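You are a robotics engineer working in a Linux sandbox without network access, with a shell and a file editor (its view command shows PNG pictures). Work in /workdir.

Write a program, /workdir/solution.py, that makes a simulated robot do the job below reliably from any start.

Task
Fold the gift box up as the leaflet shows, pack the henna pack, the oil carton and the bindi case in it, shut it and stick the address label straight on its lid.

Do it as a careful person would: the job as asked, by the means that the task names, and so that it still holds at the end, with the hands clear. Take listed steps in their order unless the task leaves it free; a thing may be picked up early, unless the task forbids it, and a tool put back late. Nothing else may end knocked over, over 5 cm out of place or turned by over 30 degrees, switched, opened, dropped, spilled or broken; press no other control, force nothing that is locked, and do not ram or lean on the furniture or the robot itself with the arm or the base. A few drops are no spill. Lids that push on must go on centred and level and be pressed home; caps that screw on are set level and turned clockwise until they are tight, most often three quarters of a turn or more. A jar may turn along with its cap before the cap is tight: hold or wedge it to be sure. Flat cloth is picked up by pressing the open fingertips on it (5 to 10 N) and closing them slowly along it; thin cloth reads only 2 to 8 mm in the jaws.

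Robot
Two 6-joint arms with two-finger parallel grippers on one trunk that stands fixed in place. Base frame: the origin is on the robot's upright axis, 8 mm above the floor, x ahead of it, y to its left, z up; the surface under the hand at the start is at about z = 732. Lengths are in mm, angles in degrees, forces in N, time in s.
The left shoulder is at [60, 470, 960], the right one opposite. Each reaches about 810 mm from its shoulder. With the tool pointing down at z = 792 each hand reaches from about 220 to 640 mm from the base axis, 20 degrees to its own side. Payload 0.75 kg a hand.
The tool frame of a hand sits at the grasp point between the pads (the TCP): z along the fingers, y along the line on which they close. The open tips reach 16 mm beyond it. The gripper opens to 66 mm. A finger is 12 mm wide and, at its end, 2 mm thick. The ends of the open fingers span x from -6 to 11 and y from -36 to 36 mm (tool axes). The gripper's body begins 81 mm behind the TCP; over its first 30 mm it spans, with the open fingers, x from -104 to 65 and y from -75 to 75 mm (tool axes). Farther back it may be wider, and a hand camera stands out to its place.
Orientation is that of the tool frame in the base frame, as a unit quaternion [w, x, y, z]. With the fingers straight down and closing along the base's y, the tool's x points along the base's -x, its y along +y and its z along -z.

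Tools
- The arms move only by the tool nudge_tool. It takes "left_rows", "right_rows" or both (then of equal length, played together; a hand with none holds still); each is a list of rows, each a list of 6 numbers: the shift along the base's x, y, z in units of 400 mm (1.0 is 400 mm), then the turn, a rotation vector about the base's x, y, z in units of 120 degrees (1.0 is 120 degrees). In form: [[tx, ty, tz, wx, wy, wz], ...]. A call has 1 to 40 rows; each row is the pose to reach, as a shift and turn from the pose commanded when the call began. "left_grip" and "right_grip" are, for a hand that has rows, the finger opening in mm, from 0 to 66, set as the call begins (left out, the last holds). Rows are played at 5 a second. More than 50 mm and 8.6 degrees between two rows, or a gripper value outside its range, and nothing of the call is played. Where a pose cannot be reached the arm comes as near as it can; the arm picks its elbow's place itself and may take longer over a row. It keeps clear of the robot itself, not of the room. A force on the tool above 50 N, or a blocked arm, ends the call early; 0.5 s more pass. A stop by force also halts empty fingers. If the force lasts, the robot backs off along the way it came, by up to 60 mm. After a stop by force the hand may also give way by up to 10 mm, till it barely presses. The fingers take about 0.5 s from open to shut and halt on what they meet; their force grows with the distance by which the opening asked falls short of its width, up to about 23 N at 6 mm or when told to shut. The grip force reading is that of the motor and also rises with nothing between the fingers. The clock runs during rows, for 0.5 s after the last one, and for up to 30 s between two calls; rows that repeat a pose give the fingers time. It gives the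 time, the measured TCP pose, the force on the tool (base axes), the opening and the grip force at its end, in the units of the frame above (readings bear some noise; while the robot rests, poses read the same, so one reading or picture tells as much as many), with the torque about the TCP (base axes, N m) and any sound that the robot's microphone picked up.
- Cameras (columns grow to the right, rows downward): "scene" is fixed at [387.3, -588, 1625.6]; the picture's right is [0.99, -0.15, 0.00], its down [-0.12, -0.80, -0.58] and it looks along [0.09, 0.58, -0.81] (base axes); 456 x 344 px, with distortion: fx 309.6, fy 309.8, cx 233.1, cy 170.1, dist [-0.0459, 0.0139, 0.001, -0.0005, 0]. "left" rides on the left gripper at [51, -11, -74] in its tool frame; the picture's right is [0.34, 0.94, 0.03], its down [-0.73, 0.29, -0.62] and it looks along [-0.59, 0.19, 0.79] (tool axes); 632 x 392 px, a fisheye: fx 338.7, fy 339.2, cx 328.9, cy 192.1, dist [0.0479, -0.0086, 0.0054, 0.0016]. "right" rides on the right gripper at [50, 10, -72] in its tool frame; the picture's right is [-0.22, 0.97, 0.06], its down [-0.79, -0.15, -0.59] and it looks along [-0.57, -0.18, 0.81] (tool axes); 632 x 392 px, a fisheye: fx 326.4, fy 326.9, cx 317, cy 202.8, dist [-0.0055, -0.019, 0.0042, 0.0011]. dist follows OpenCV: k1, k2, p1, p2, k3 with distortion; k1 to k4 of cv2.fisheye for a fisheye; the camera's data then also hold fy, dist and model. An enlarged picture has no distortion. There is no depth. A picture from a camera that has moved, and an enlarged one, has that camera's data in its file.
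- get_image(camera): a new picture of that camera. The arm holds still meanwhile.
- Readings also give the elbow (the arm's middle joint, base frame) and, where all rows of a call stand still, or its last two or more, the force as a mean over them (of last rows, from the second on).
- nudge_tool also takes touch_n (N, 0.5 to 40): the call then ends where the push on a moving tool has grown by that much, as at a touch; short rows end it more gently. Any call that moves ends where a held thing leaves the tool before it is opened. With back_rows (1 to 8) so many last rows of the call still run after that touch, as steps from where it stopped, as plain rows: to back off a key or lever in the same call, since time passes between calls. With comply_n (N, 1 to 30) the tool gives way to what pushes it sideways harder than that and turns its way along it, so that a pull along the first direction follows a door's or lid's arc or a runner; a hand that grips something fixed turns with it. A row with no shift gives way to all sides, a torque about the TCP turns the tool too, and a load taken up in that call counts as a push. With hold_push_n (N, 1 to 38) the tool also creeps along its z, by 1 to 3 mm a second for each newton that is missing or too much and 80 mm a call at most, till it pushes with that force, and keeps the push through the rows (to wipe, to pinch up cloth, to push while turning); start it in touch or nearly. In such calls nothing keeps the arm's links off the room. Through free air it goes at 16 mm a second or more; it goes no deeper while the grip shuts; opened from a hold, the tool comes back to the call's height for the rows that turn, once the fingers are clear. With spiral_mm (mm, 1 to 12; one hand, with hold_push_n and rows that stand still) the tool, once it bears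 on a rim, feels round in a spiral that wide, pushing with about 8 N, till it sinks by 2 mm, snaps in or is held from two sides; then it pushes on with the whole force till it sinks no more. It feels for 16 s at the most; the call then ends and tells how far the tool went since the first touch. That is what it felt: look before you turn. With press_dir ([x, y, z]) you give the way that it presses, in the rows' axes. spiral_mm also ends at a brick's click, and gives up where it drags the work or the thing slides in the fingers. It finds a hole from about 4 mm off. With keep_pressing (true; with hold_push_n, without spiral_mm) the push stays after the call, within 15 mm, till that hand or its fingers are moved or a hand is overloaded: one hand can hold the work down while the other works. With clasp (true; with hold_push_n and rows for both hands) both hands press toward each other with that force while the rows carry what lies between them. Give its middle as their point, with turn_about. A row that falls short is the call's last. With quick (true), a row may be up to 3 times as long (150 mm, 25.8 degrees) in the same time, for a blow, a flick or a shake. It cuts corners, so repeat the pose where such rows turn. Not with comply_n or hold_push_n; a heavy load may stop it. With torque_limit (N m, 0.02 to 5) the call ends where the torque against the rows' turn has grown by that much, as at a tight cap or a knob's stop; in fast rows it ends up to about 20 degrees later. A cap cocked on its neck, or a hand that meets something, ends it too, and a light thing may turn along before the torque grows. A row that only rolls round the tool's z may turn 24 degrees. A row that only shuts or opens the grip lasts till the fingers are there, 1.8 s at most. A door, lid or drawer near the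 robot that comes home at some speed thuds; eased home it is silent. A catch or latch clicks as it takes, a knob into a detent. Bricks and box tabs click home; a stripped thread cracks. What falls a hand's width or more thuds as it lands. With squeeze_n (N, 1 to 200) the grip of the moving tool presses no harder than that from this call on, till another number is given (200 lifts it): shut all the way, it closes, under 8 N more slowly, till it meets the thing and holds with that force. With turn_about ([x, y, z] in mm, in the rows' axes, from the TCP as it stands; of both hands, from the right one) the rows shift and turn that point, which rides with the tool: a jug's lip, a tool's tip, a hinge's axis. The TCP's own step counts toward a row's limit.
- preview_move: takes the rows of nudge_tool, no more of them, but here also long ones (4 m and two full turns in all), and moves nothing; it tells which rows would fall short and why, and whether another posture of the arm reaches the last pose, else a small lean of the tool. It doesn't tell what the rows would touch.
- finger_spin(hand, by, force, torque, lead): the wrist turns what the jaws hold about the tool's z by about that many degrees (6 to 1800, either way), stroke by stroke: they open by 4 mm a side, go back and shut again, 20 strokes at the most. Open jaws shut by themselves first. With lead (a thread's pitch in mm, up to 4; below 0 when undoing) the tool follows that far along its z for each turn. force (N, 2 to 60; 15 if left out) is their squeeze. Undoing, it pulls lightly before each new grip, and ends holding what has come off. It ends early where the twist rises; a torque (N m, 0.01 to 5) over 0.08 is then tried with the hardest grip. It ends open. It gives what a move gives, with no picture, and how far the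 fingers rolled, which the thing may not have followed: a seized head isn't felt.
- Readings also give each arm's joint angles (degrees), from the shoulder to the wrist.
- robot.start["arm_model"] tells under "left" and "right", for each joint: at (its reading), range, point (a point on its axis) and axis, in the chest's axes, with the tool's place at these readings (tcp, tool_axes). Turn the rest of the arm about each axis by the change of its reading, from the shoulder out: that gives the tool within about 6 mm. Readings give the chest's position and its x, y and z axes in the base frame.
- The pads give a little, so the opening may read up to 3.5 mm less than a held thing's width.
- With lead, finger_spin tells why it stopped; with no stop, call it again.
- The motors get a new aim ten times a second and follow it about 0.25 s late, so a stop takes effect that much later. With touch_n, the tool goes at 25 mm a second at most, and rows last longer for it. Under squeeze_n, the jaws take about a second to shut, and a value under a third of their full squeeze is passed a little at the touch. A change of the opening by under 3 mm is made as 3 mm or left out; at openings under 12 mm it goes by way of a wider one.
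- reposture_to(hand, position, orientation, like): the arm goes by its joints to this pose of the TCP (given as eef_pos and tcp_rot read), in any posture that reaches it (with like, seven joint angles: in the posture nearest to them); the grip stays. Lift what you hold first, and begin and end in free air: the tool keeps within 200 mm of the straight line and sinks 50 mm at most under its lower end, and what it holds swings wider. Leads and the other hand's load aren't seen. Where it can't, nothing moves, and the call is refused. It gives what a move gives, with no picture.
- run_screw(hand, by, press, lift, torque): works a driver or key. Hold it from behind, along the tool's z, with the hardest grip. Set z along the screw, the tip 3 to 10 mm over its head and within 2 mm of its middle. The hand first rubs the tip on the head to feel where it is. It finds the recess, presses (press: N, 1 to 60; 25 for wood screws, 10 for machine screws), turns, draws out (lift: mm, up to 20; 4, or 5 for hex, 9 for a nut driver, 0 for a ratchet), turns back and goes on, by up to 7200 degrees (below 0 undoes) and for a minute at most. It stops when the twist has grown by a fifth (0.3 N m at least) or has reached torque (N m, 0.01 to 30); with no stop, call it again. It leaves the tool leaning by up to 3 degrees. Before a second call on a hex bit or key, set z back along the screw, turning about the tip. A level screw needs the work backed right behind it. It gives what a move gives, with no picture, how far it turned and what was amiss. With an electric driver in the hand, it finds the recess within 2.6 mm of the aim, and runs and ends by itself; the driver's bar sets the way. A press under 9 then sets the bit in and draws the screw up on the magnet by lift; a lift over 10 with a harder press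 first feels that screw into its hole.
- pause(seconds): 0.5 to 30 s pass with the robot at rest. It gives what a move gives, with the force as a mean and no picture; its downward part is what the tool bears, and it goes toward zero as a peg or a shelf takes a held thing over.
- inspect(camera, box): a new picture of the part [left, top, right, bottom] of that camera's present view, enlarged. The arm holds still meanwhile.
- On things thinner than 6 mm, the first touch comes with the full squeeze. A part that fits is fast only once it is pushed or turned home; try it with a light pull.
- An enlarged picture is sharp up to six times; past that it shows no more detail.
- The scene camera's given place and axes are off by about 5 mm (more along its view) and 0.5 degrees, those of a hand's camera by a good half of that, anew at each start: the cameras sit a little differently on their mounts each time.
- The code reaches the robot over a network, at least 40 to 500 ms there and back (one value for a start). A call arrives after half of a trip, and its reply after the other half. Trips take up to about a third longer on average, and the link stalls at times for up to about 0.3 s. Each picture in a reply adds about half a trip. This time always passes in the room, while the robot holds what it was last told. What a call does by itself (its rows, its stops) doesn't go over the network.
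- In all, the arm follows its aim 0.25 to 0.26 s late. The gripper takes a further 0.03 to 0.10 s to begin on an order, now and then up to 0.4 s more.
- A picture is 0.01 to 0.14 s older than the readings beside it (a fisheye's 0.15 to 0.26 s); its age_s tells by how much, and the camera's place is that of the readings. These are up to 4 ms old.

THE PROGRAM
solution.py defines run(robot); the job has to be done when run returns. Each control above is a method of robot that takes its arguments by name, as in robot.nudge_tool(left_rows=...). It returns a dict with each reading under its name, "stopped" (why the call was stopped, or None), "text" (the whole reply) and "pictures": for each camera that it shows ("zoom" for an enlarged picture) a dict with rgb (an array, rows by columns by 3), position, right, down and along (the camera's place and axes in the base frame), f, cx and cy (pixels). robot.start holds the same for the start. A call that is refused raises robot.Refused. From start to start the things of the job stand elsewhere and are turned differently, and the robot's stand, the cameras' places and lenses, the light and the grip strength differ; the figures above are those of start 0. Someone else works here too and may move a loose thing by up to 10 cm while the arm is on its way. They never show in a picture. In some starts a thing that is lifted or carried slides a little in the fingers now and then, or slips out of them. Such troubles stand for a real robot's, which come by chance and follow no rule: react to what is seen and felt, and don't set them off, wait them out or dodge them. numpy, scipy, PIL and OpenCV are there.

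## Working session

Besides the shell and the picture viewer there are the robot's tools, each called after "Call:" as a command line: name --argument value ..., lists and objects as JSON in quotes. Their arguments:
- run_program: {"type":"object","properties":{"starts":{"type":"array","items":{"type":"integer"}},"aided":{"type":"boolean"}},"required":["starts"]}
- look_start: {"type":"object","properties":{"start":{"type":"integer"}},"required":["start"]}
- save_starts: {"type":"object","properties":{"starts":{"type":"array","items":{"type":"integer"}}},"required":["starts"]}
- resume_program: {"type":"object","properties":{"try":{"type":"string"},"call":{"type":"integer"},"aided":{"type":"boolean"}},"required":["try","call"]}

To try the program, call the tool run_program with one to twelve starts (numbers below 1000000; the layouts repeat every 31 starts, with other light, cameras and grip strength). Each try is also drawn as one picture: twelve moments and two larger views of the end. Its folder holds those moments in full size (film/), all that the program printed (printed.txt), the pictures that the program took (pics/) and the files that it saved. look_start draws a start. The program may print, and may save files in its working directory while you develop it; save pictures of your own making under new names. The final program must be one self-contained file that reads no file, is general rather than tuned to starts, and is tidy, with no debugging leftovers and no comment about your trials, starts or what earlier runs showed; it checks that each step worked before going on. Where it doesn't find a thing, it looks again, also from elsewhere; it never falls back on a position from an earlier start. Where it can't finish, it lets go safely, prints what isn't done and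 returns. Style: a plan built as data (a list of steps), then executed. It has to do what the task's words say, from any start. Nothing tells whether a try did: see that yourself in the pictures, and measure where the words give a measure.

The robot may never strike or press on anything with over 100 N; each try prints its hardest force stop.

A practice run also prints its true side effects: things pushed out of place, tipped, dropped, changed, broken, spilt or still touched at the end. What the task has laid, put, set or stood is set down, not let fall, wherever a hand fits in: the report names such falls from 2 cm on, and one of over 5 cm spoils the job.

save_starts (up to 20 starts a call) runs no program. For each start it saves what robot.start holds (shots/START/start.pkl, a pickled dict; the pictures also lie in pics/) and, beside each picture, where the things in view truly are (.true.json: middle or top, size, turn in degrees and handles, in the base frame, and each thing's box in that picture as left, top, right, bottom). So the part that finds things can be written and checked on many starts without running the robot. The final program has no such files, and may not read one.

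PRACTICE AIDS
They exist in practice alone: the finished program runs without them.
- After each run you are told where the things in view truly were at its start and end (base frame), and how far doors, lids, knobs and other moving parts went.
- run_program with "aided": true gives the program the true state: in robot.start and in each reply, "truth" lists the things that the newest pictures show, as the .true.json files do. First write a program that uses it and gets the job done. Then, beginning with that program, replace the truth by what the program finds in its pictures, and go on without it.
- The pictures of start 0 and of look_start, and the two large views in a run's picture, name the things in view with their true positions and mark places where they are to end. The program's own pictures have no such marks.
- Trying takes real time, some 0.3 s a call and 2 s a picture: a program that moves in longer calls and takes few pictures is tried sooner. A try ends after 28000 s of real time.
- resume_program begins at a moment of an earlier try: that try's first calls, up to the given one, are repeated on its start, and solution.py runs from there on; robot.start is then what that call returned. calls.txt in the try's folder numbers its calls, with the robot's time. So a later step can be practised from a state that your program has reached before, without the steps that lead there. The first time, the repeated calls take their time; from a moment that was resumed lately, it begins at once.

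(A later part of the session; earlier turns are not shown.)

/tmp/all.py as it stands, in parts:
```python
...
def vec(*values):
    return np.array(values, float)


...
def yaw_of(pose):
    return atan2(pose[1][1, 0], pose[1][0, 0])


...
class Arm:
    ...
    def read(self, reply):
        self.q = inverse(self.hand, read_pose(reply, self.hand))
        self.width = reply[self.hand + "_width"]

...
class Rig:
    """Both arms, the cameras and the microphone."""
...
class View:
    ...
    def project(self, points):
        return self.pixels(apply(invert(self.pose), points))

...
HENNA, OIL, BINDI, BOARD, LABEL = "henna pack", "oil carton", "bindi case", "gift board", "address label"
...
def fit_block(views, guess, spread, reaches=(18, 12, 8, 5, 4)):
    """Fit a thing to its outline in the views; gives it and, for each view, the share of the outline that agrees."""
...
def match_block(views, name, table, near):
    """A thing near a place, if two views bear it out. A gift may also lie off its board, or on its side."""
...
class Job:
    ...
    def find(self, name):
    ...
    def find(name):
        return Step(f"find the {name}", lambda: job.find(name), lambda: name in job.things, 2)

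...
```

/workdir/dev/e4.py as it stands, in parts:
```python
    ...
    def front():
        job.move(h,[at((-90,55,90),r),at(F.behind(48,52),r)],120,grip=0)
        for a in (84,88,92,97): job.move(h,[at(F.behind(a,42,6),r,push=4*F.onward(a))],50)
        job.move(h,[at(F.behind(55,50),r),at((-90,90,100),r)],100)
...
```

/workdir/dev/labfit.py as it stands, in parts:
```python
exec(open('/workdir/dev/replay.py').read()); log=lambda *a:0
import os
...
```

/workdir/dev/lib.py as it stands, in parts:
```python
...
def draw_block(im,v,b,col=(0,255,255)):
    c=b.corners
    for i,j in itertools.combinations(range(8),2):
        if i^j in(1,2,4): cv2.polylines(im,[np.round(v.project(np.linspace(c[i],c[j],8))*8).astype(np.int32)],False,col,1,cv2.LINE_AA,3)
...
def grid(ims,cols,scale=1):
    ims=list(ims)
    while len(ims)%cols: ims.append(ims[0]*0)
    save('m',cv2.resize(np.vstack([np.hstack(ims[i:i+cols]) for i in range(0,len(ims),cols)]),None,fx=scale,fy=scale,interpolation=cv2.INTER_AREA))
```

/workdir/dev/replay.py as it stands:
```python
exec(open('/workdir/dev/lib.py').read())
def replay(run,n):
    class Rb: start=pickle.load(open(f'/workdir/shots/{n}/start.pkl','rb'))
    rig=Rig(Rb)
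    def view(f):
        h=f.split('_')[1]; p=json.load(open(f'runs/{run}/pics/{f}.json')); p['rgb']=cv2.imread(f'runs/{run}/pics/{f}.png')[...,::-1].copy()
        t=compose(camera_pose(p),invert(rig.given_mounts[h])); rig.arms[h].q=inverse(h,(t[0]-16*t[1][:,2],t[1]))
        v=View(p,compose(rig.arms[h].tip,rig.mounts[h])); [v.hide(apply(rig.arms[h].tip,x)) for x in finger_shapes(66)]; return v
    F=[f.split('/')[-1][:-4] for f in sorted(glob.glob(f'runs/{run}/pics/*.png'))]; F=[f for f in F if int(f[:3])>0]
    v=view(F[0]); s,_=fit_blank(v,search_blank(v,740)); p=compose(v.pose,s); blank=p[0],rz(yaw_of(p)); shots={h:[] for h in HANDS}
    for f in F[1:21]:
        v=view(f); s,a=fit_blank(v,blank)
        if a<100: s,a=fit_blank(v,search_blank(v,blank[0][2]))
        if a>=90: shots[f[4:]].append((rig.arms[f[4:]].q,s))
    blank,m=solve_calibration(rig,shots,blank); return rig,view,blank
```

View /workdir/pics/m.png

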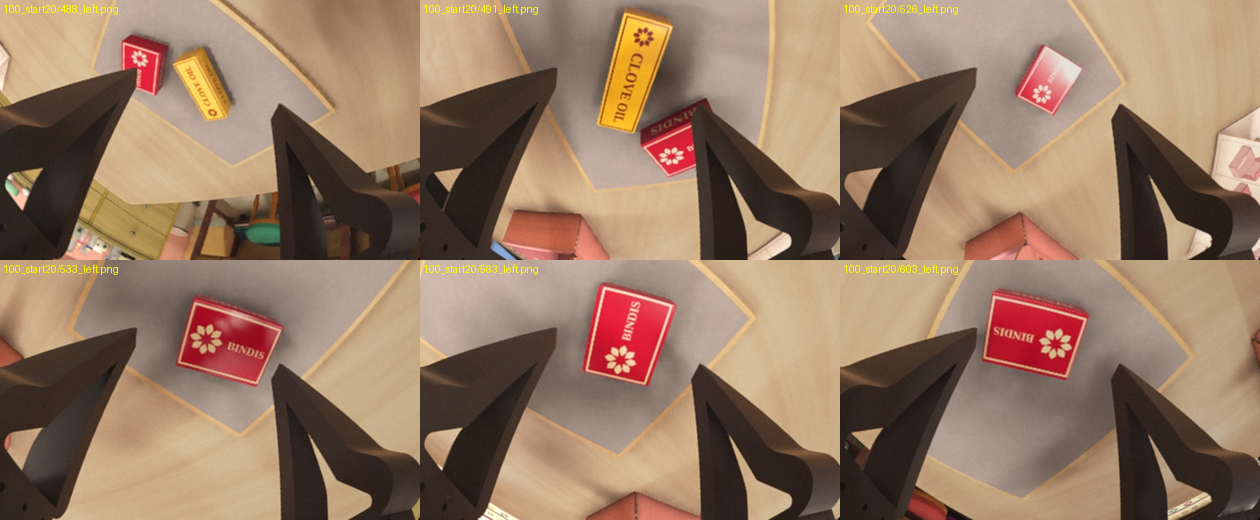

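Call:
run_program --starts '[20,25,27,29]' --aided true

```text
start 20: the program ran to its end; ended at 1623 s after 690 calls; force stops 0; side effects: none; picture: runs/101_start20/film.png
truly, at the start (base frame, mm): gift box middle [283.0, -69.0, 744.0], turned -95.0 degrees; henna pack middle [511.0, 348.0, 759.0], turned -165.0 degrees; gift box inside top [287.0, -70.0, 745.0], turned -95.0 degrees; oil carton middle [526.0, 270.0, 761.0], turned -113.0 degrees; bindi case middle [558.0, 212.0, 759.0], turned 26.0 degrees; address label middle [262.0, -412.0, 817.0], turned -79.0 degrees; gift box right back ear middle [349.0, -183.0, 744.0], turned to 0.0 degrees (shut 90.0, open 0.0); gift box right lid wing middle [429.0, -179.0, 744.0], turned to 0.0 degrees (shut 90.0, open 0.0); gift box back wall middle [361.0, -77.0, 744.0], turned to -0.0 degrees (shut 90.0, open 0.0); gift box lid middle [437.0, -83.0, 744.0], turned to -0.0 degrees (shut 90.0, open 0.0); gift box left inner wall middle [299.0, 104.0, 744.0], turned to -0.0 degrees (shut 90.0, open 0.0); gift box right outer wall middle [272.0, -184.0, 744.0], turned to -0.0 degrees (shut 90.0, open 0.0); gift box right wall top middle [270.0, -214.0, 744.0], turned to -0.0 degrees (shut 90.0, open 0.0); gift box left wall top middle [296.0, 75.0, 744.0], turned to -0.0 degrees (shut 90.0, open 0.0); gift box right inner wall middle [267.0, -243.0, 744.0], turned to -0.0 degrees (shut 90.0, open 0.0); gift box tuck flap middle [509.0, -90.0, 744.0], turned to -0.0 degrees (shut 90.0, open 0.0)
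truly, at the end (base frame, mm): gift box middle [393.0, 3.0, 744.0], turned -95.0 degrees; address label middle [396.0, 5.0, 796.0], turned -96.0 degrees; label feeder middle [305.0, -404.0, 780.0], turned -79.0 degrees; gift board middle [531.0, 273.0, 746.0], turned 6.0 degrees; gift box left wall top middle [400.0, 88.0, 796.0], turned to 94.8 degrees (shut 90.0, open 0.0); gift box right wall top middle [385.0, -82.0, 797.0], turned to 91.0 degrees (shut 90.0, open 0.0); gift box left outer wall middle [401.0, 92.0, 770.0], turned to 89.5 degrees (shut 90.0, open 0.0); gift box right outer wall middle [385.0, -85.0, 770.0], turned to 89.5 degrees (shut 90.0, open 0.0); gift box left inner wall middle [400.0, 84.0, 770.0], turned to 84.4 degrees (shut 90.0, open 0.0); gift box left lid wing middle [400.0, 80.0, 775.0], turned to 88.8 degrees (shut 90.0, open 0.0); gift box right front ear middle [356.0, -79.0, 769.0], turned to 89.6 degrees (shut 90.0, open 0.0); gift box right inner wall middle [385.0, -78.0, 771.0], turned to 88.3 degrees (shut 90.0, open 0.0); gift box right lid wing middle [386.0, -74.0, 775.0], turned to 88.8 degrees (shut 90.0, open 0.0); gift box lid middle [393.0, 3.0, 794.0], turned to 91.5 degrees (shut 90.0, open 0.0); gift box front wall middle [341.0, 8.0, 770.0], turned to 89.3 degrees (shut 90.0, open 0.0); gift box tuck flap middle [344.0, 8.0, 769.0], turned to 88.0 degrees (shut 90.0, open 0.0)
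truly, parts that move: gift box right back ear turns from 90 (shut) to 0 (open) degrees: 0 at the start, -1.1 to 153.1 on the way, 89.4 at the end; gift box right lid wing turns from 90 (shut) to 0 (open) degrees: 0 at the start, 0 to 147.8 on the way, 88.8 at the end; gift box back wall turns from 90 (shut) to 0 (open) degrees: -0 at the start, -0 to 109.2 on the way, 91.2 at the end; gift box lid turns from 90 (shut) to 0 (open) degrees: -0 at the start, -4.2 to 91.5 on the way, 91.5 at the end; gift box left inner wall turns from 90 (shut) to 0 (open) degrees: -0 at the start, -0 to 112.5 on the way, 84.4 at the end; gift box right outer wall turns from 90 (shut) to 0 (open) degrees: -0 at the start, -0.1 to 91.7 on the way, 89.5 at the end; gift box right wall top turns from 90 (shut) to 0 (open) degrees: -0 at the start, -0 to 97.2 on the way, 91 at the end; gift box left wall top turns from 90 (shut) to 0 (open) degrees: -0 at the start, -0.7 to 99.1 on the way, 94.8 at the end
Trouble at 'pack the bindi case': the bindi case slipped out of the fingers.
OK

start 25: the program ran to its end; ended at 156 s after 108 calls; force stops 0; side effects: none; picture: runs/101_start25/film.png
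truly, at the start (base frame, mm): gift box middle [395.0, 28.0, 737.0], turned -70.0 degrees; henna pack middle [385.0, 317.0, 752.0], turned 1.0 degrees; gift box inside top [399.0, 29.0, 739.0], turned -70.0 degrees; oil carton middle [388.0, 394.0, 754.0], turned 112.0 degrees; bindi case middle [410.0, 483.0, 751.0], turned -5.0 degrees; address label middle [478.0, -308.0, 811.0], turned -66.0 degrees; gift box front wall middle [322.0, 1.0, 737.0], turned to 0.0 degrees (shut 90.0, open 0.0); gift board middle [397.0, 401.0, 739.0], turned 169.0 degrees; gift box left front ear middle [286.0, 102.0, 737.0], turned to -0.0 degrees (shut 90.0, open 0.0); gift box right front ear middle [360.0, -99.0, 737.0], turned to -0.0 degrees (shut 90.0, open 0.0); gift box left outer wall middle [355.0, 136.0, 737.0], turned to -0.0 degrees (shut 90.0, open 0.0); gift box left wall top middle [345.0, 164.0, 737.0], turned to -0.0 degrees (shut 90.0, open 0.0); gift box right outer wall middle [435.0, -80.0, 737.0], turned to -0.0 degrees (shut 90.0, open 0.0); gift box left inner wall middle [335.0, 191.0, 737.0], turned to -0.0 degrees (shut 90.0, open 0.0); gift box back wall middle [468.0, 55.0, 737.0], turned to -0.0 degrees (shut 90.0, open 0.0); gift box right wall top middle [445.0, -108.0, 737.0], turned to -0.0 degrees (shut 90.0, open 0.0)
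truly, at the end (base frame, mm): gift box middle [395.0, 28.0, 737.0], turned -70.0 degrees; henna pack middle [385.0, 317.0, 752.0], turned 1.0 degrees; gift box inside top [399.0, 29.0, 739.0], turned -70.0 degrees; oil carton middle [388.0, 394.0, 754.0], turned 112.0 degrees; bindi case middle [410.0, 483.0, 751.0], turned -5.0 degrees; address label middle [478.0, -308.0, 811.0], turned -66.0 degrees; label feeder middle [518.0, -290.0, 773.0], turned -66.0 degrees; gift box right inner wall middle [455.0, -135.0, 737.0], turned to -0.0 degrees (shut 90.0, open 0.0); gift box left inner wall middle [335.0, 191.0, 737.0], turned to -0.0 degrees (shut 90.0, open 0.0); gift box right wall top middle [445.0, -108.0, 737.0], turned to -0.0 degrees (shut 90.0, open 0.0); gift box left wall top middle [345.0, 164.0, 737.0], turned to -0.0 degrees (shut 90.0, open 0.0); gift box left outer wall middle [355.0, 136.0, 737.0], turned to -0.0 degrees (shut 90.0, open 0.0); gift box right outer wall middle [435.0, -80.0, 737.0], turned to -0.0 degrees (shut 90.0, open 0.0); gift box left front ear middle [286.0, 102.0, 737.0], turned to -0.0 degrees (shut 90.0, open 0.0); gift box right front ear middle [360.0, -99.0, 737.0], turned to -0.0 degrees (shut 90.0, open 0.0); gift box left back ear middle [430.0, 155.0, 737.0], turned to 0.0 degrees (shut 90.0, open 0.0)
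truly, parts that move: gift box front wall turns from 90 (shut) to 0 (open) degrees: 0 at the start, 0 to 0 on the way, 0 at the end; gift box left front ear turns from 90 (shut) to 0 (open) degrees: -0 at the start, -0 to -0 on the way, -0 at the end; gift box right front ear turns from 90 (shut) to 0 (open) degrees: -0 at the start, -0 to -0 on the way, -0 at the end; gift box left outer wall turns from 90 (shut) to 0 (open) degrees: -0 at the start, -0 to -0 on the way, -0 at the end; gift box left wall top turns from 90 (shut) to 0 (open) degrees: -0 at the start, -0 to -0 on the way, -0 at the end; gift box right outer wall turns from 90 (shut) to 0 (open) degrees: -0 at the start, -0 to -0 on the way, -0 at the end; gift box left inner wall turns from 90 (shut) to 0 (open) degrees: -0 at the start, -0 to -0 on the way, -0 at the end; gift box back wall turns from 90 (shut) to 0 (open) degrees: -0 at the start, -0 to -0 on the way, -0 at the end
Trouble at 'make room to fold': a pose was out of reach.
Trouble at 'make room to fold': a pose was out of reach.
Trouble at 'make room to fold': a pose was out of reach.
Trouble at 'make room to fold': a pose was out of reach.
Trouble at 'make room to fold': a pose was out of reach.
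Trouble at 'make room to fold': a pose was out of reach.
Trouble at 'make room to fold': a pose was out of reach.
Trouble at 'make room to fold': a pose was out of reach.
FAILED 3 its check failed

start 27: the program ran to its end; ended at 1674 s after 683 calls; force stops 0; side effects: none; picture: runs/101_start27/film.png
truly, at the start (base frame, mm): gift box middle [228.0, -45.0, 740.0], turned -94.0 degrees; henna pack middle [382.0, 217.0, 755.0], turned 88.0 degrees; gift box inside top [232.0, -46.0, 741.0], turned -94.0 degrees; oil carton middle [445.0, 244.0, 757.0], turned 173.0 degrees; bindi case middle [539.0, 259.0, 754.0], turned 95.0 degrees; address label middle [233.0, -447.0, 814.0], turned -121.0 degrees; gift board middle [460.0, 229.0, 742.0], turned 105.0 degrees; gift box left inner wall middle [239.0, 128.0, 740.0], turned to -0.0 degrees (shut 90.0, open 0.0); gift box left back ear middle [311.0, 57.0, 740.0], turned to 0.0 degrees (shut 90.0, open 0.0); gift box left lid wing middle [389.0, 40.0, 740.0], turned to 0.0 degrees (shut 90.0, open 0.0); gift box left wall top middle [237.0, 99.0, 740.0], turned to -0.0 degrees (shut 90.0, open 0.0); gift box back wall middle [306.0, -50.0, 740.0], turned to -0.0 degrees (shut 90.0, open 0.0); gift box right back ear middle [298.0, -157.0, 740.0], turned to 0.0 degrees (shut 90.0, open 0.0); gift box left outer wall middle [235.0, 69.0, 740.0], turned to -0.0 degrees (shut 90.0, open 0.0); gift box right outer wall middle [221.0, -160.0, 740.0], turned to -0.0 degrees (shut 90.0, open 0.0); gift box right wall top middle [219.0, -190.0, 740.0], turned to -0.0 degrees (shut 90.0, open 0.0)
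truly, at the end (base frame, mm): gift box middle [352.0, -34.0, 740.0], turned -109.0 degrees; henna pack middle [385.0, -42.0, 750.0], turned 72.0 degrees; gift box inside top [356.0, -35.0, 741.0], turned -109.0 degrees; oil carton middle [339.0, -68.0, 752.0], turned 71.0 degrees; bindi case middle [360.0, 14.0, 749.0], turned -17.0 degrees; address label middle [233.0, -447.0, 814.0], turned -121.0 degrees; gift box right lid wing middle [353.0, -121.0, 842.0], turned to 72.7 degrees (shut 90.0, open 0.0); gift box left lid wing middle [406.0, 34.0, 842.0], turned to 74.5 degrees (shut 90.0, open 0.0); gift box right wall top middle [324.0, -114.0, 793.0], turned to 92.9 degrees (shut 90.0, open 0.0); gift box left wall top middle [380.0, 47.0, 793.0], turned to 85.1 degrees (shut 90.0, open 0.0); gift box right outer wall middle [323.0, -117.0, 767.0], turned to 89.5 degrees (shut 90.0, open 0.0); gift box left outer wall middle [381.0, 50.0, 767.0], turned to 89.5 degrees (shut 90.0, open 0.0); gift box right front ear middle [297.0, -105.0, 765.0], turned to 89.4 degrees (shut 90.0, open 0.0); gift box left front ear middle [352.0, 56.0, 765.0], turned to 89.4 degrees (shut 90.0, open 0.0); gift box right inner wall middle [326.0, -111.0, 767.0], turned to 86.3 degrees (shut 90.0, open 0.0); gift box left inner wall middle [379.0, 43.0, 768.0], turned to 94.1 degrees (shut 90.0, open 0.0)
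truly, parts that move: gift box left inner wall turns from 90 (shut) to 0 (open) degrees: -0 at the start, -0 to 108.6 on the way, 94.1 at the end; gift box left back ear turns from 90 (shut) to 0 (open) degrees: 0 at the start, -3.4 to 154.8 on the way, 89.4 at the end; gift box left lid wing turns from 90 (shut) to 0 (open) degrees: 0 at the start, -13.6 to 125.7 on the way, 74.5 at the end; gift box left wall top turns from 90 (shut) to 0 (open) degrees: -0 at the start, -0.6 to 98.6 on the way, 85.1 at the end; gift box back wall turns from 90 (shut) to 0 (open) degrees: -0 at the start, -0 to 106.8 on the way, 90.4 at the end; gift box right back ear turns from 90 (shut) to 0 (open) degrees: 0 at the start, -1.1 to 151.7 on the way, 89.4 at the end; gift box left outer wall turns from 90 (shut) to 0 (open) degrees: -0 at the start, -0.3 to 90.5 on the way, 89.5 at the end; gift box right outer wall turns from 90 (shut) to 0 (open) degrees: -0 at the start, -0 to 91.7 on the way, 89.5 at the end
FAILED 24 its check failed

start 29: the program ran to its end; ended at 411 s after 171 calls; force stops 0; side effects: none; picture: runs/101_start29/film.png
truly, at the start (base frame, mm): gift box middle [298.0, 33.0, 742.0], turned -35.0 degrees; henna pack middle [384.0, 481.0, 757.0], turned 138.0 degrees; gift box inside top [300.0, 37.0, 743.0], turned -35.0 degrees; oil carton middle [340.0, 431.0, 759.0], turned 17.0 degrees; bindi case middle [290.0, 383.0, 756.0], turned -24.0 degrees; address label middle [407.0, -298.0, 815.0], turned -51.0 degrees; gift box front wall middle [253.0, -30.0, 742.0], turned to 0.0 degrees (shut 90.0, open 0.0); gift box back wall middle [343.0, 97.0, 742.0], turned to -0.0 degrees (shut 90.0, open 0.0); gift box left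 outer wall middle [204.0, 100.0, 742.0], turned to -0.0 degrees (shut 90.0, open 0.0); gift box right outer wall middle [392.0, -33.0, 742.0], turned to -0.0 degrees (shut 90.0, open 0.0); gift box left front ear middle [166.0, 33.0, 742.0], turned to -0.0 degrees (shut 90.0, open 0.0); gift box right front ear middle [341.0, -91.0, 742.0], turned to -0.0 degrees (shut 90.0, open 0.0); gift box left back ear middle [255.0, 158.0, 742.0], turned to 0.0 degrees (shut 90.0, open 0.0); gift box left wall top middle [180.0, 117.0, 742.0], turned to -0.0 degrees (shut 90.0, open 0.0); gift box right back ear middle [430.0, 34.0, 742.0], turned to 0.0 degrees (shut 90.0, open 0.0); gift box right wall top middle [416.0, -51.0, 742.0], turned to -0.0 degrees (shut 90.0, open 0.0)
truly, at the end (base frame, mm): gift box middle [298.0, 33.0, 742.0], turned -35.0 degrees; henna pack middle [384.0, 481.0, 757.0], turned 138.0 degrees; gift box inside top [300.0, 37.0, 743.0], turned -35.0 degrees; oil carton middle [340.0, 431.0, 759.0], turned 17.0 degrees; bindi case middle [290.0, 383.0, 756.0], turned -24.0 degrees; address label middle [407.0, -298.0, 815.0], turned -51.0 degrees; gift box left outer wall middle [204.0, 100.0, 742.0], turned to -0.0 degrees (shut 90.0, open 0.0); gift box left wall top middle [180.0, 117.0, 742.0], turned to -0.0 degrees (shut 90.0, open 0.0); gift box left inner wall middle [156.0, 134.0, 742.0], turned to -0.0 degrees (shut 90.0, open 0.0); gift box left back ear middle [255.0, 158.0, 742.0], turned to 0.0 degrees (shut 90.0, open 0.0); gift box left front ear middle [166.0, 33.0, 742.0], turned to -0.0 degrees (shut 90.0, open 0.0); gift box left lid wing middle [310.0, 215.0, 742.0], turned to 0.0 degrees (shut 90.0, open 0.0); gift box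 back wall middle [343.0, 97.0, 742.0], turned to -0.0 degrees (shut 90.0, open 0.0); gift box front wall middle [253.0, -30.0, 742.0], turned to 0.0 degrees (shut 90.0, open 0.0); gift box lid middle [388.0, 159.0, 742.0], turned to -0.0 degrees (shut 90.0, open 0.0); gift box tuck flap middle [430.0, 218.0, 742.0], turned to -0.0 degrees (shut 90.0, open 0.0)
truly, parts that move: gift box front wall turns from 90 (shut) to 0 (open) degrees: 0 at the start, 0 to 0 on the way, 0 at the end; gift box back wall turns from 90 (shut) to 0 (open) degrees: -0 at the start, -0 to -0 on the way, -0 at the end; gift box left outer wall turns from 90 (shut) to 0 (open) degrees: -0 at the start, -0 to -0 on the way, -0 at the end; gift box right outer wall turns from 90 (shut) to 0 (open) degrees: -0 at the start, -0 to -0 on the way, -0 at the end; gift box left front ear turns from 90 (shut) to 0 (open) degrees: -0 at the start, -0 to -0 on the way, -0 at the end; gift box right front ear turns from 90 (shut) to 0 (open) degrees: -0 at the start, -0 to -0 on the way, -0 at the end; gift box left back ear turns from 90 (shut) to 0 (open) degrees: 0 at the start, 0 to 0 on the way, 0 at the end; gift box left wall top turns from 90 (shut) to 0 (open) degrees: -0 at the start, -0 to -0 on the way, -0 at the end
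Trouble at 'make room to fold': a pose was out of reach.
Trouble at 'make room to fold': a pose was out of reach.
Trouble at 'make room to fold': a pose was out of reach.
Trouble at 'make room to fold': a pose was out of reach.
Trouble at 'make room to fold': a pose was out of reach.
Trouble at 'make room to fold': a pose was out of reach.
Trouble at 'make room to fold': a pose was out of reach.
Trouble at 'make room to fold': a pose was out of reach.
FAILED 3 its check failed
```

```bash
cd /workdir; cat V; for s in 25 29; do python3 - <<E
import pickle,re
R=pickle.load(open('runs/101_start$s/rec.pkl','rb'))
k=[r for r in R if 'out of reach' in r['o']['text']]
for r in k[:2]:
    t=r['o']['text']; i=t.find('out of reach'); print($s,r['call'],t[max(0,i-160):i+200].replace('\n',' | '))
    print({h:(r['o'][h+'_eef_pos'],r['o'][h+'_joint angles']) for h in('left','right')})
E
done
```

```text
#!/bin/bash
# verbose log of steps a..b of a run: ./V 067_start4 11 12
cd /workdir; D=$(ls -d runs/${1}* | head -1); awk -v a=$2 -v b=${3:-$2} '/^####/{s=$2} s>=a&&s<=b' $D/log.txt | grep -v "^  File\|^    \|  survey\|^$" | sed "s/\['stops so far[^']*'\]//" | cut -c1-${4:-190}
25 68  0.1] | right_width: 65.9 | right_gripper_force: 0.1 | right_joint angles: [23.2, 41.3, 0.0, 63.0, 21.8, 91.5, 174.8] | right_elbow: [283.0, -374.0, 1146.0] | right hand out of reach, approached as far as the arm can: row 17 (row 17: joint 6 at its end (1 is at the shoulder); short by 7.0 mm and 6.0 degrees) | right joints allow a turn about the tool's z of: [0.0, -350.
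{'left': ([376.2, 265.2, 900.9], [40.6, 36.8, 0.0, 76.8, -15.4, 107.8, 30.0]), 'right': ([473.9, -211.6, 893.4], [23.2, 41.3, 0.0, 63.0, 21.8, 91.5, 174.8])}
25 74 0.06] | right_width: 65.9 | right_gripper_force: 0.1 | right_joint angles: [23.1, 41.1, 0.0, 63.6, 22.1, 91.0, 174.8] | right_elbow: [282.9, -375.1, 1146.9] | right hand out of reach, approached as far as the arm can: row 1 (row 1: joint 6 at its end (1 is at the shoulder); short by 7.0 mm and 8.0 degrees) | left joints allow a turn about the tool's z of: [150.0, -190.0
{'left': ([320.1, 196.5, 875.1], [47.8, 3.5, 0.0, 126.9, -5.3, 28.9, -21.5]), 'right': ([474.1, -212.3, 892.5], [23.1, 41.1, 0.0, 63.6, 22.1, 91.0, 174.8])}
29 76 0.01, -0.1] | left_width: 0.0 | left_gripper_force: 24.9 | left_joint angles: [65.5, 17.7, 0.0, 104.8, 5.7, 65.1, 174.9] | left_elbow: [121.1, 335.0, 1228.0] | left hand out of reach, approached as far as the arm can: row 27 (row 27: joint 6 at its end (1 is at the shoulder); short by 3.0 mm and 6.0 degrees) | right_eef_pos: [413.4, -13.4, 867.2] | right_tcp_rot: [0.085, 
{'left': ([199.0, 121.8, 869.4], [65.5, 17.7, 0.0, 104.8, 5.7, 65.1, 174.9]), 'right': ([413.4, -13.4, 867.2], [52.9, 40.9, 0.0, 65.9, -2.1, 59.0, 56.0])}
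29 89 .02, -0.07] | left_width: 0.0 | left_gripper_force: 23.8 | left_joint angles: [65.5, 17.2, 0.0, 105.9, 5.7, 64.1, 174.9] | left_elbow: [120.2, 337.9, 1229.0] | left hand out of reach, approached as far as the arm can: row 27 (row 27: joint 6 at its end (1 is at the shoulder); short by 2.0 mm and 6.0 degrees) | right_eef_pos: [412.7, -12.5, 868.3] | right_tcp_rot: [0.084, 
{'left': ([198.0, 123.9, 867.9], [65.5, 17.2, 0.0, 105.9, 5.7, 64.1, 174.9]), 'right': ([412.7, -12.5, 868.3], [52.9, 40.9, 0.0, 65.8, -1.8, 59.2, 55.7])}
```

```bash
cd /workdir && grep -n "####\|  seen\|CHECK\|TROUBLE" runs/101_start27/log.txt | cut -c1-150 | awk '/#### 3 /,/#### 4 /; /#### 20 /,0' | cut -d: -f2-
```

```text
#### 3 make room to fold
  seen [229. -42.] -3.3 err [-0.3  0.5] 0.0 
  seen [376. -96.] -0.5 err [-1.3  0.9] 0.2 
#### 4 raise the front wall
#### 20 pack the bindi case
  seen [379.  -0.] 1.0 err [-1.8  0.3] -0.3 Lt 90/85 Li 90/94
#### 21 make room to shut the lid
  seen [379.  -0.] 1.2 err [-1.9  0.5] -0.1 Lt 90/85 Li 90/94
#### 22 bend the lid's wings
  seen [382.   1.] 0.9 err [-1.4  0.6] 0.1 Lw 74/74 Lt 90/85 Li 90/94 Rw 74/73
#### 23 crease the lid's wings
  seen [350. -22.] -18.4 err [-0.5  0.4] -0.1 Lw 74/74 Lt 90/85 Li 90/94 Rw 73/73
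#### 24 bend the tuck flap
  seen [352. -22.] -18.8 err [-0.8  1. ] 0.3 flap 7/10 Lt 90/85 Li 90/94
CHECK FAILED bend the tuck flap
  seen [352. -25.] -18.8 err [-1.   1.3] -0.0 flap 10/12 Lt 90/85 Li 90/94
CHECK FAILED bend the tuck flap
  seen [353. -26.] -18.7 err [-0.9  1. ] 0.1 flap 12/14 Lt 90/85 Li 90/94
CHECK FAILED bend the tuck flap
  seen [351. -28.] -19.0 err [-1.4  1.4] 0.1 flap 12/14 Lt 90/85 Li 90/94
CHECK FAILED bend the tuck flap
  seen [353. -29.] -18.6 err [-0.7  1.4] 0.2 flap 12/14 Lt 90/85 Li 90/94
CHECK FAILED bend the tuck flap
```

```bash
cd /workdir; ./V 101_start27 23 23 230; echo; ./V 101_start20 23 23 230 | head -8
```

```text
#### 23 crease the lid's wings
#554 L [42 118 125] e[-2.3 -0.2 -2.1] F[0 -1 2] w36 R [42 -118 125] e[0.3 0.7 1 ] F[0 -0 2] w36 |  
#555 L [42 68 113] e[2.7 4 -1.1] F[-3 4 2] w36 R [42 -68 113] e[1.7 -2.5 1 ] F[-4 -4 2] w36 | box[376,13,740] y-13 lid=3 Lw=119 
#556 L [40 63 113] e[0.8 0.5 -0.6] F[-3 3 1] w26 R [40 -63 113] e[0.4 0.6 0.9] F[-3 -3 2] w26 | box[364,-14,740] y-16 B=90 Lw=82 
#557 L [42 58 113] e[0.7 0.9 -0.8] F[-4 3 2] w22 R [42 -58 113] e[0.7 0 0.2] F[-4 -4 2] w22 | box[362,-18,740] Lw=79 
#558 L [44 54 113] e[0.5 1.3 -1 ] F[-3 3 2] w17 R [44 -54 113] e[0.8 -0.1 1.5] F[-5 -3 2] w17 | box[362,-19,740] Lw=76 
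#560 L [38 62 113] e[0.1 -0.3 -0.9] F[4 -3 -3] w50 R [38 -62 113] e[1.2 0.8 -0.5] F[4 3 -4] w50 | box[349,-25,740] y-19 lid=4 Lw=74 
#561 L [34 114 128] e[0.5 0.1 -1.1] F[4 -2 -3] w50 R [34 -114 128] e[1.7 0.6 0.7] F[4 3 -3] w50 |  
  seen [350. -22.] -18.4 err [-0.5  0.4] -0.1 Lw 74/74 Lt 90/85 Li 90/94 Rw 73/73
== checkpoint s24 call 572 t 1330 cpu 74 box[349, -25, 740] y-19 t0 F=90? B=90? lid=4 Lfe=89? Lbe=89? Lo=90? Lt=85 Li=94? Lw=74 Rfe=89 Rbe=89 Ro=90 Rt=93 Ri=86 Rw=73

#### 23 crease the lid's wings
#576 L [44 118 125] e[-0.1 0.5 -1.5] F[-3 1 1] w36 R [44 -118 125] e[-0.1 0.2 0.8] F[-0 -1 1] w36 |  
#577 L [45 68 113] e[1.8 2.4 -1.2] F[-4 3 2] w36 R [45 -68 113] e[0.6 -2 0.6] F[-4 -4 2] w36 | box[390,-1,744] y-2 Lw=105 Rw=105 
#578 L [42 63 114] e[4.7 4.6 -1.4] F[-4 4 3] w26 R [42 -63 114] e[3.1 -4.4 0.3] F[-4 -5 2] w26 | box[386,-1,744] Lw=118 Rw=117 
#579 L [44 58 113] e[4.8 4.5 -1.5] F[-4 4 2] w22 R [44 -58 113] e[3.2 -4.4 -0.2] F[-5 -5 2] w22 | box[385,-1,744] lid=-1 Lw=132 Rw=132 
#580 L [47 54 113] e[4.5 3.2 -1.3] F[-2 3 1] w17 R [47 -54 113] e[3.3 -3.8 -0.6] F[-4 -5 2] w14 | box[384,2,744] Lw=151 Rw=148 
#582 L [41 62 113] e[-0.4 -0.7 -0.3] F[4 -3 -4] w50 R [41 -62 113] e[-0.5 1 -1.8] F[3 2 -3] w50 | box[389,4,744] y-3 Lw=87 Rw=91 
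#583 L [37 114 128] e[0.8 0.1 1.2] F[5 -2 -4] w50 R [37 -114 128] e[0.4 0.6 -1.2] F[4 1 -3] w50 | box[389,5,744] y-2 Lw=84 Rw=87 
```

Call:
save_starts --starts '[20,21,22,23,24,25,26,27,28,29,30]'

```text
shots/20: start.pkl, pics/000_scene.true.json, pics/000_right.true.json, pics/000_left.true.json
shots/21: start.pkl, pics/000_scene.true.json, pics/000_right.true.json, pics/000_left.true.json
shots/22: start.pkl, pics/000_scene.true.json, pics/000_right.true.json, pics/000_left.true.json
shots/23: start.pkl, pics/000_scene.true.json, pics/000_right.true.json, pics/000_left.true.json
shots/24: start.pkl, pics/000_scene.true.json, pics/000_right.true.json, pics/000_left.true.json
shots/25: start.pkl, pics/000_scene.true.json, pics/000_right.true.json, pics/000_left.true.json
shots/26: start.pkl, pics/000_scene.true.json, pics/000_right.true.json, pics/000_left.true.json
shots/27: start.pkl, pics/000_scene.true.json, pics/000_right.true.json, pics/000_left.true.json
shots/28: start.pkl, pics/000_scene.true.json, pics/000_right.true.json, pics/000_left.true.json
shots/29: start.pkl, pics/000_scene.true.json, pics/000_right.true.json, pics/000_left.true.json
shots/30: start.pkl, pics/000_scene.true.json, pics/000_right.true.json, pics/000_left.true.json
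```

```bash
cd /workdir
for s in 20 21 22 23 24 26 28 30; do echo -n "$s:$(grep -c preview runs/100_start$s/calls.txt) "; done; echo; tail -12 runs/100_start20/calls.txt | tr '\n' ';'; echo
cat > /tmp/t.py <<'E'
exec(open('/workdir/dev/replay.py').read()); log=lambda *a:0
rig,view,blank=replay('100_start20',20); print(blank[0],yaw_of(blank)); ims=[]
for fs,h in ((('526','530'),'533'),(('556','560'),'563'),(('597','600'),'603')):
    vs=[view(f+'_left') for f in fs]; b=match_block(vs,BINDI,blank[0][2],vec(560,215,750)); print(b.pose[0],yaw_of(b.pose),b.size)
    v=view(h+'_left'); s,sh=fit_block([v],b,(3,3,.01,.01,.01,3,.01,.01,.01)); print('  hover',s.pose[0]-b.pose[0],sh)
    for v in vs+[v]:
        im=v.rgb.copy(); draw_block(im,v,b); x,y=np.clip(v.project(b.pose[0]),110,(522,282)).astype(int); ims.append(im[y-110:y+110,x-110:x+110])
grid(ims,3)
E
python3 /tmp/t.py
```

```text
20:0 21:5 22:1 23:1 24:12 26:1 28:1 30:1 
551 1220.2 s nudge_tool;552 1221.9 s nudge_tool;553 1223.1 s nudge_tool;554 1224.3 s nudge_tool;555 1226.0 s nudge_tool;556 1227.8 s nudge_tool;557 1229.0 s nudge_tool;558 1231.4 s nudge_tool;559 1232.7 s nudge_tool;560 1233.9 s nudge_tool;561 1235.6 s nudge_tool;562 1236.8 s nudge_tool;
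[285.14 -68.9  741.4 ] -5.095927159808645
[558.74 214.37 757.44] 26.860721173505812 [50.84 41.1  16.08]
  hover [-0.75 -0.91  0.  ] [0.97]
[570.81 216.26 757.44] 26.84651350178094 [51.67 40.93 16.08]
  hover [-1.64  0.78  0.  ] [0.73]
[565.46 212.74 757.39] -62.38712161403977 [42.23 33.88 16.  ]
  hover [-3.01  0.93 -0.  ] [0.69]
```

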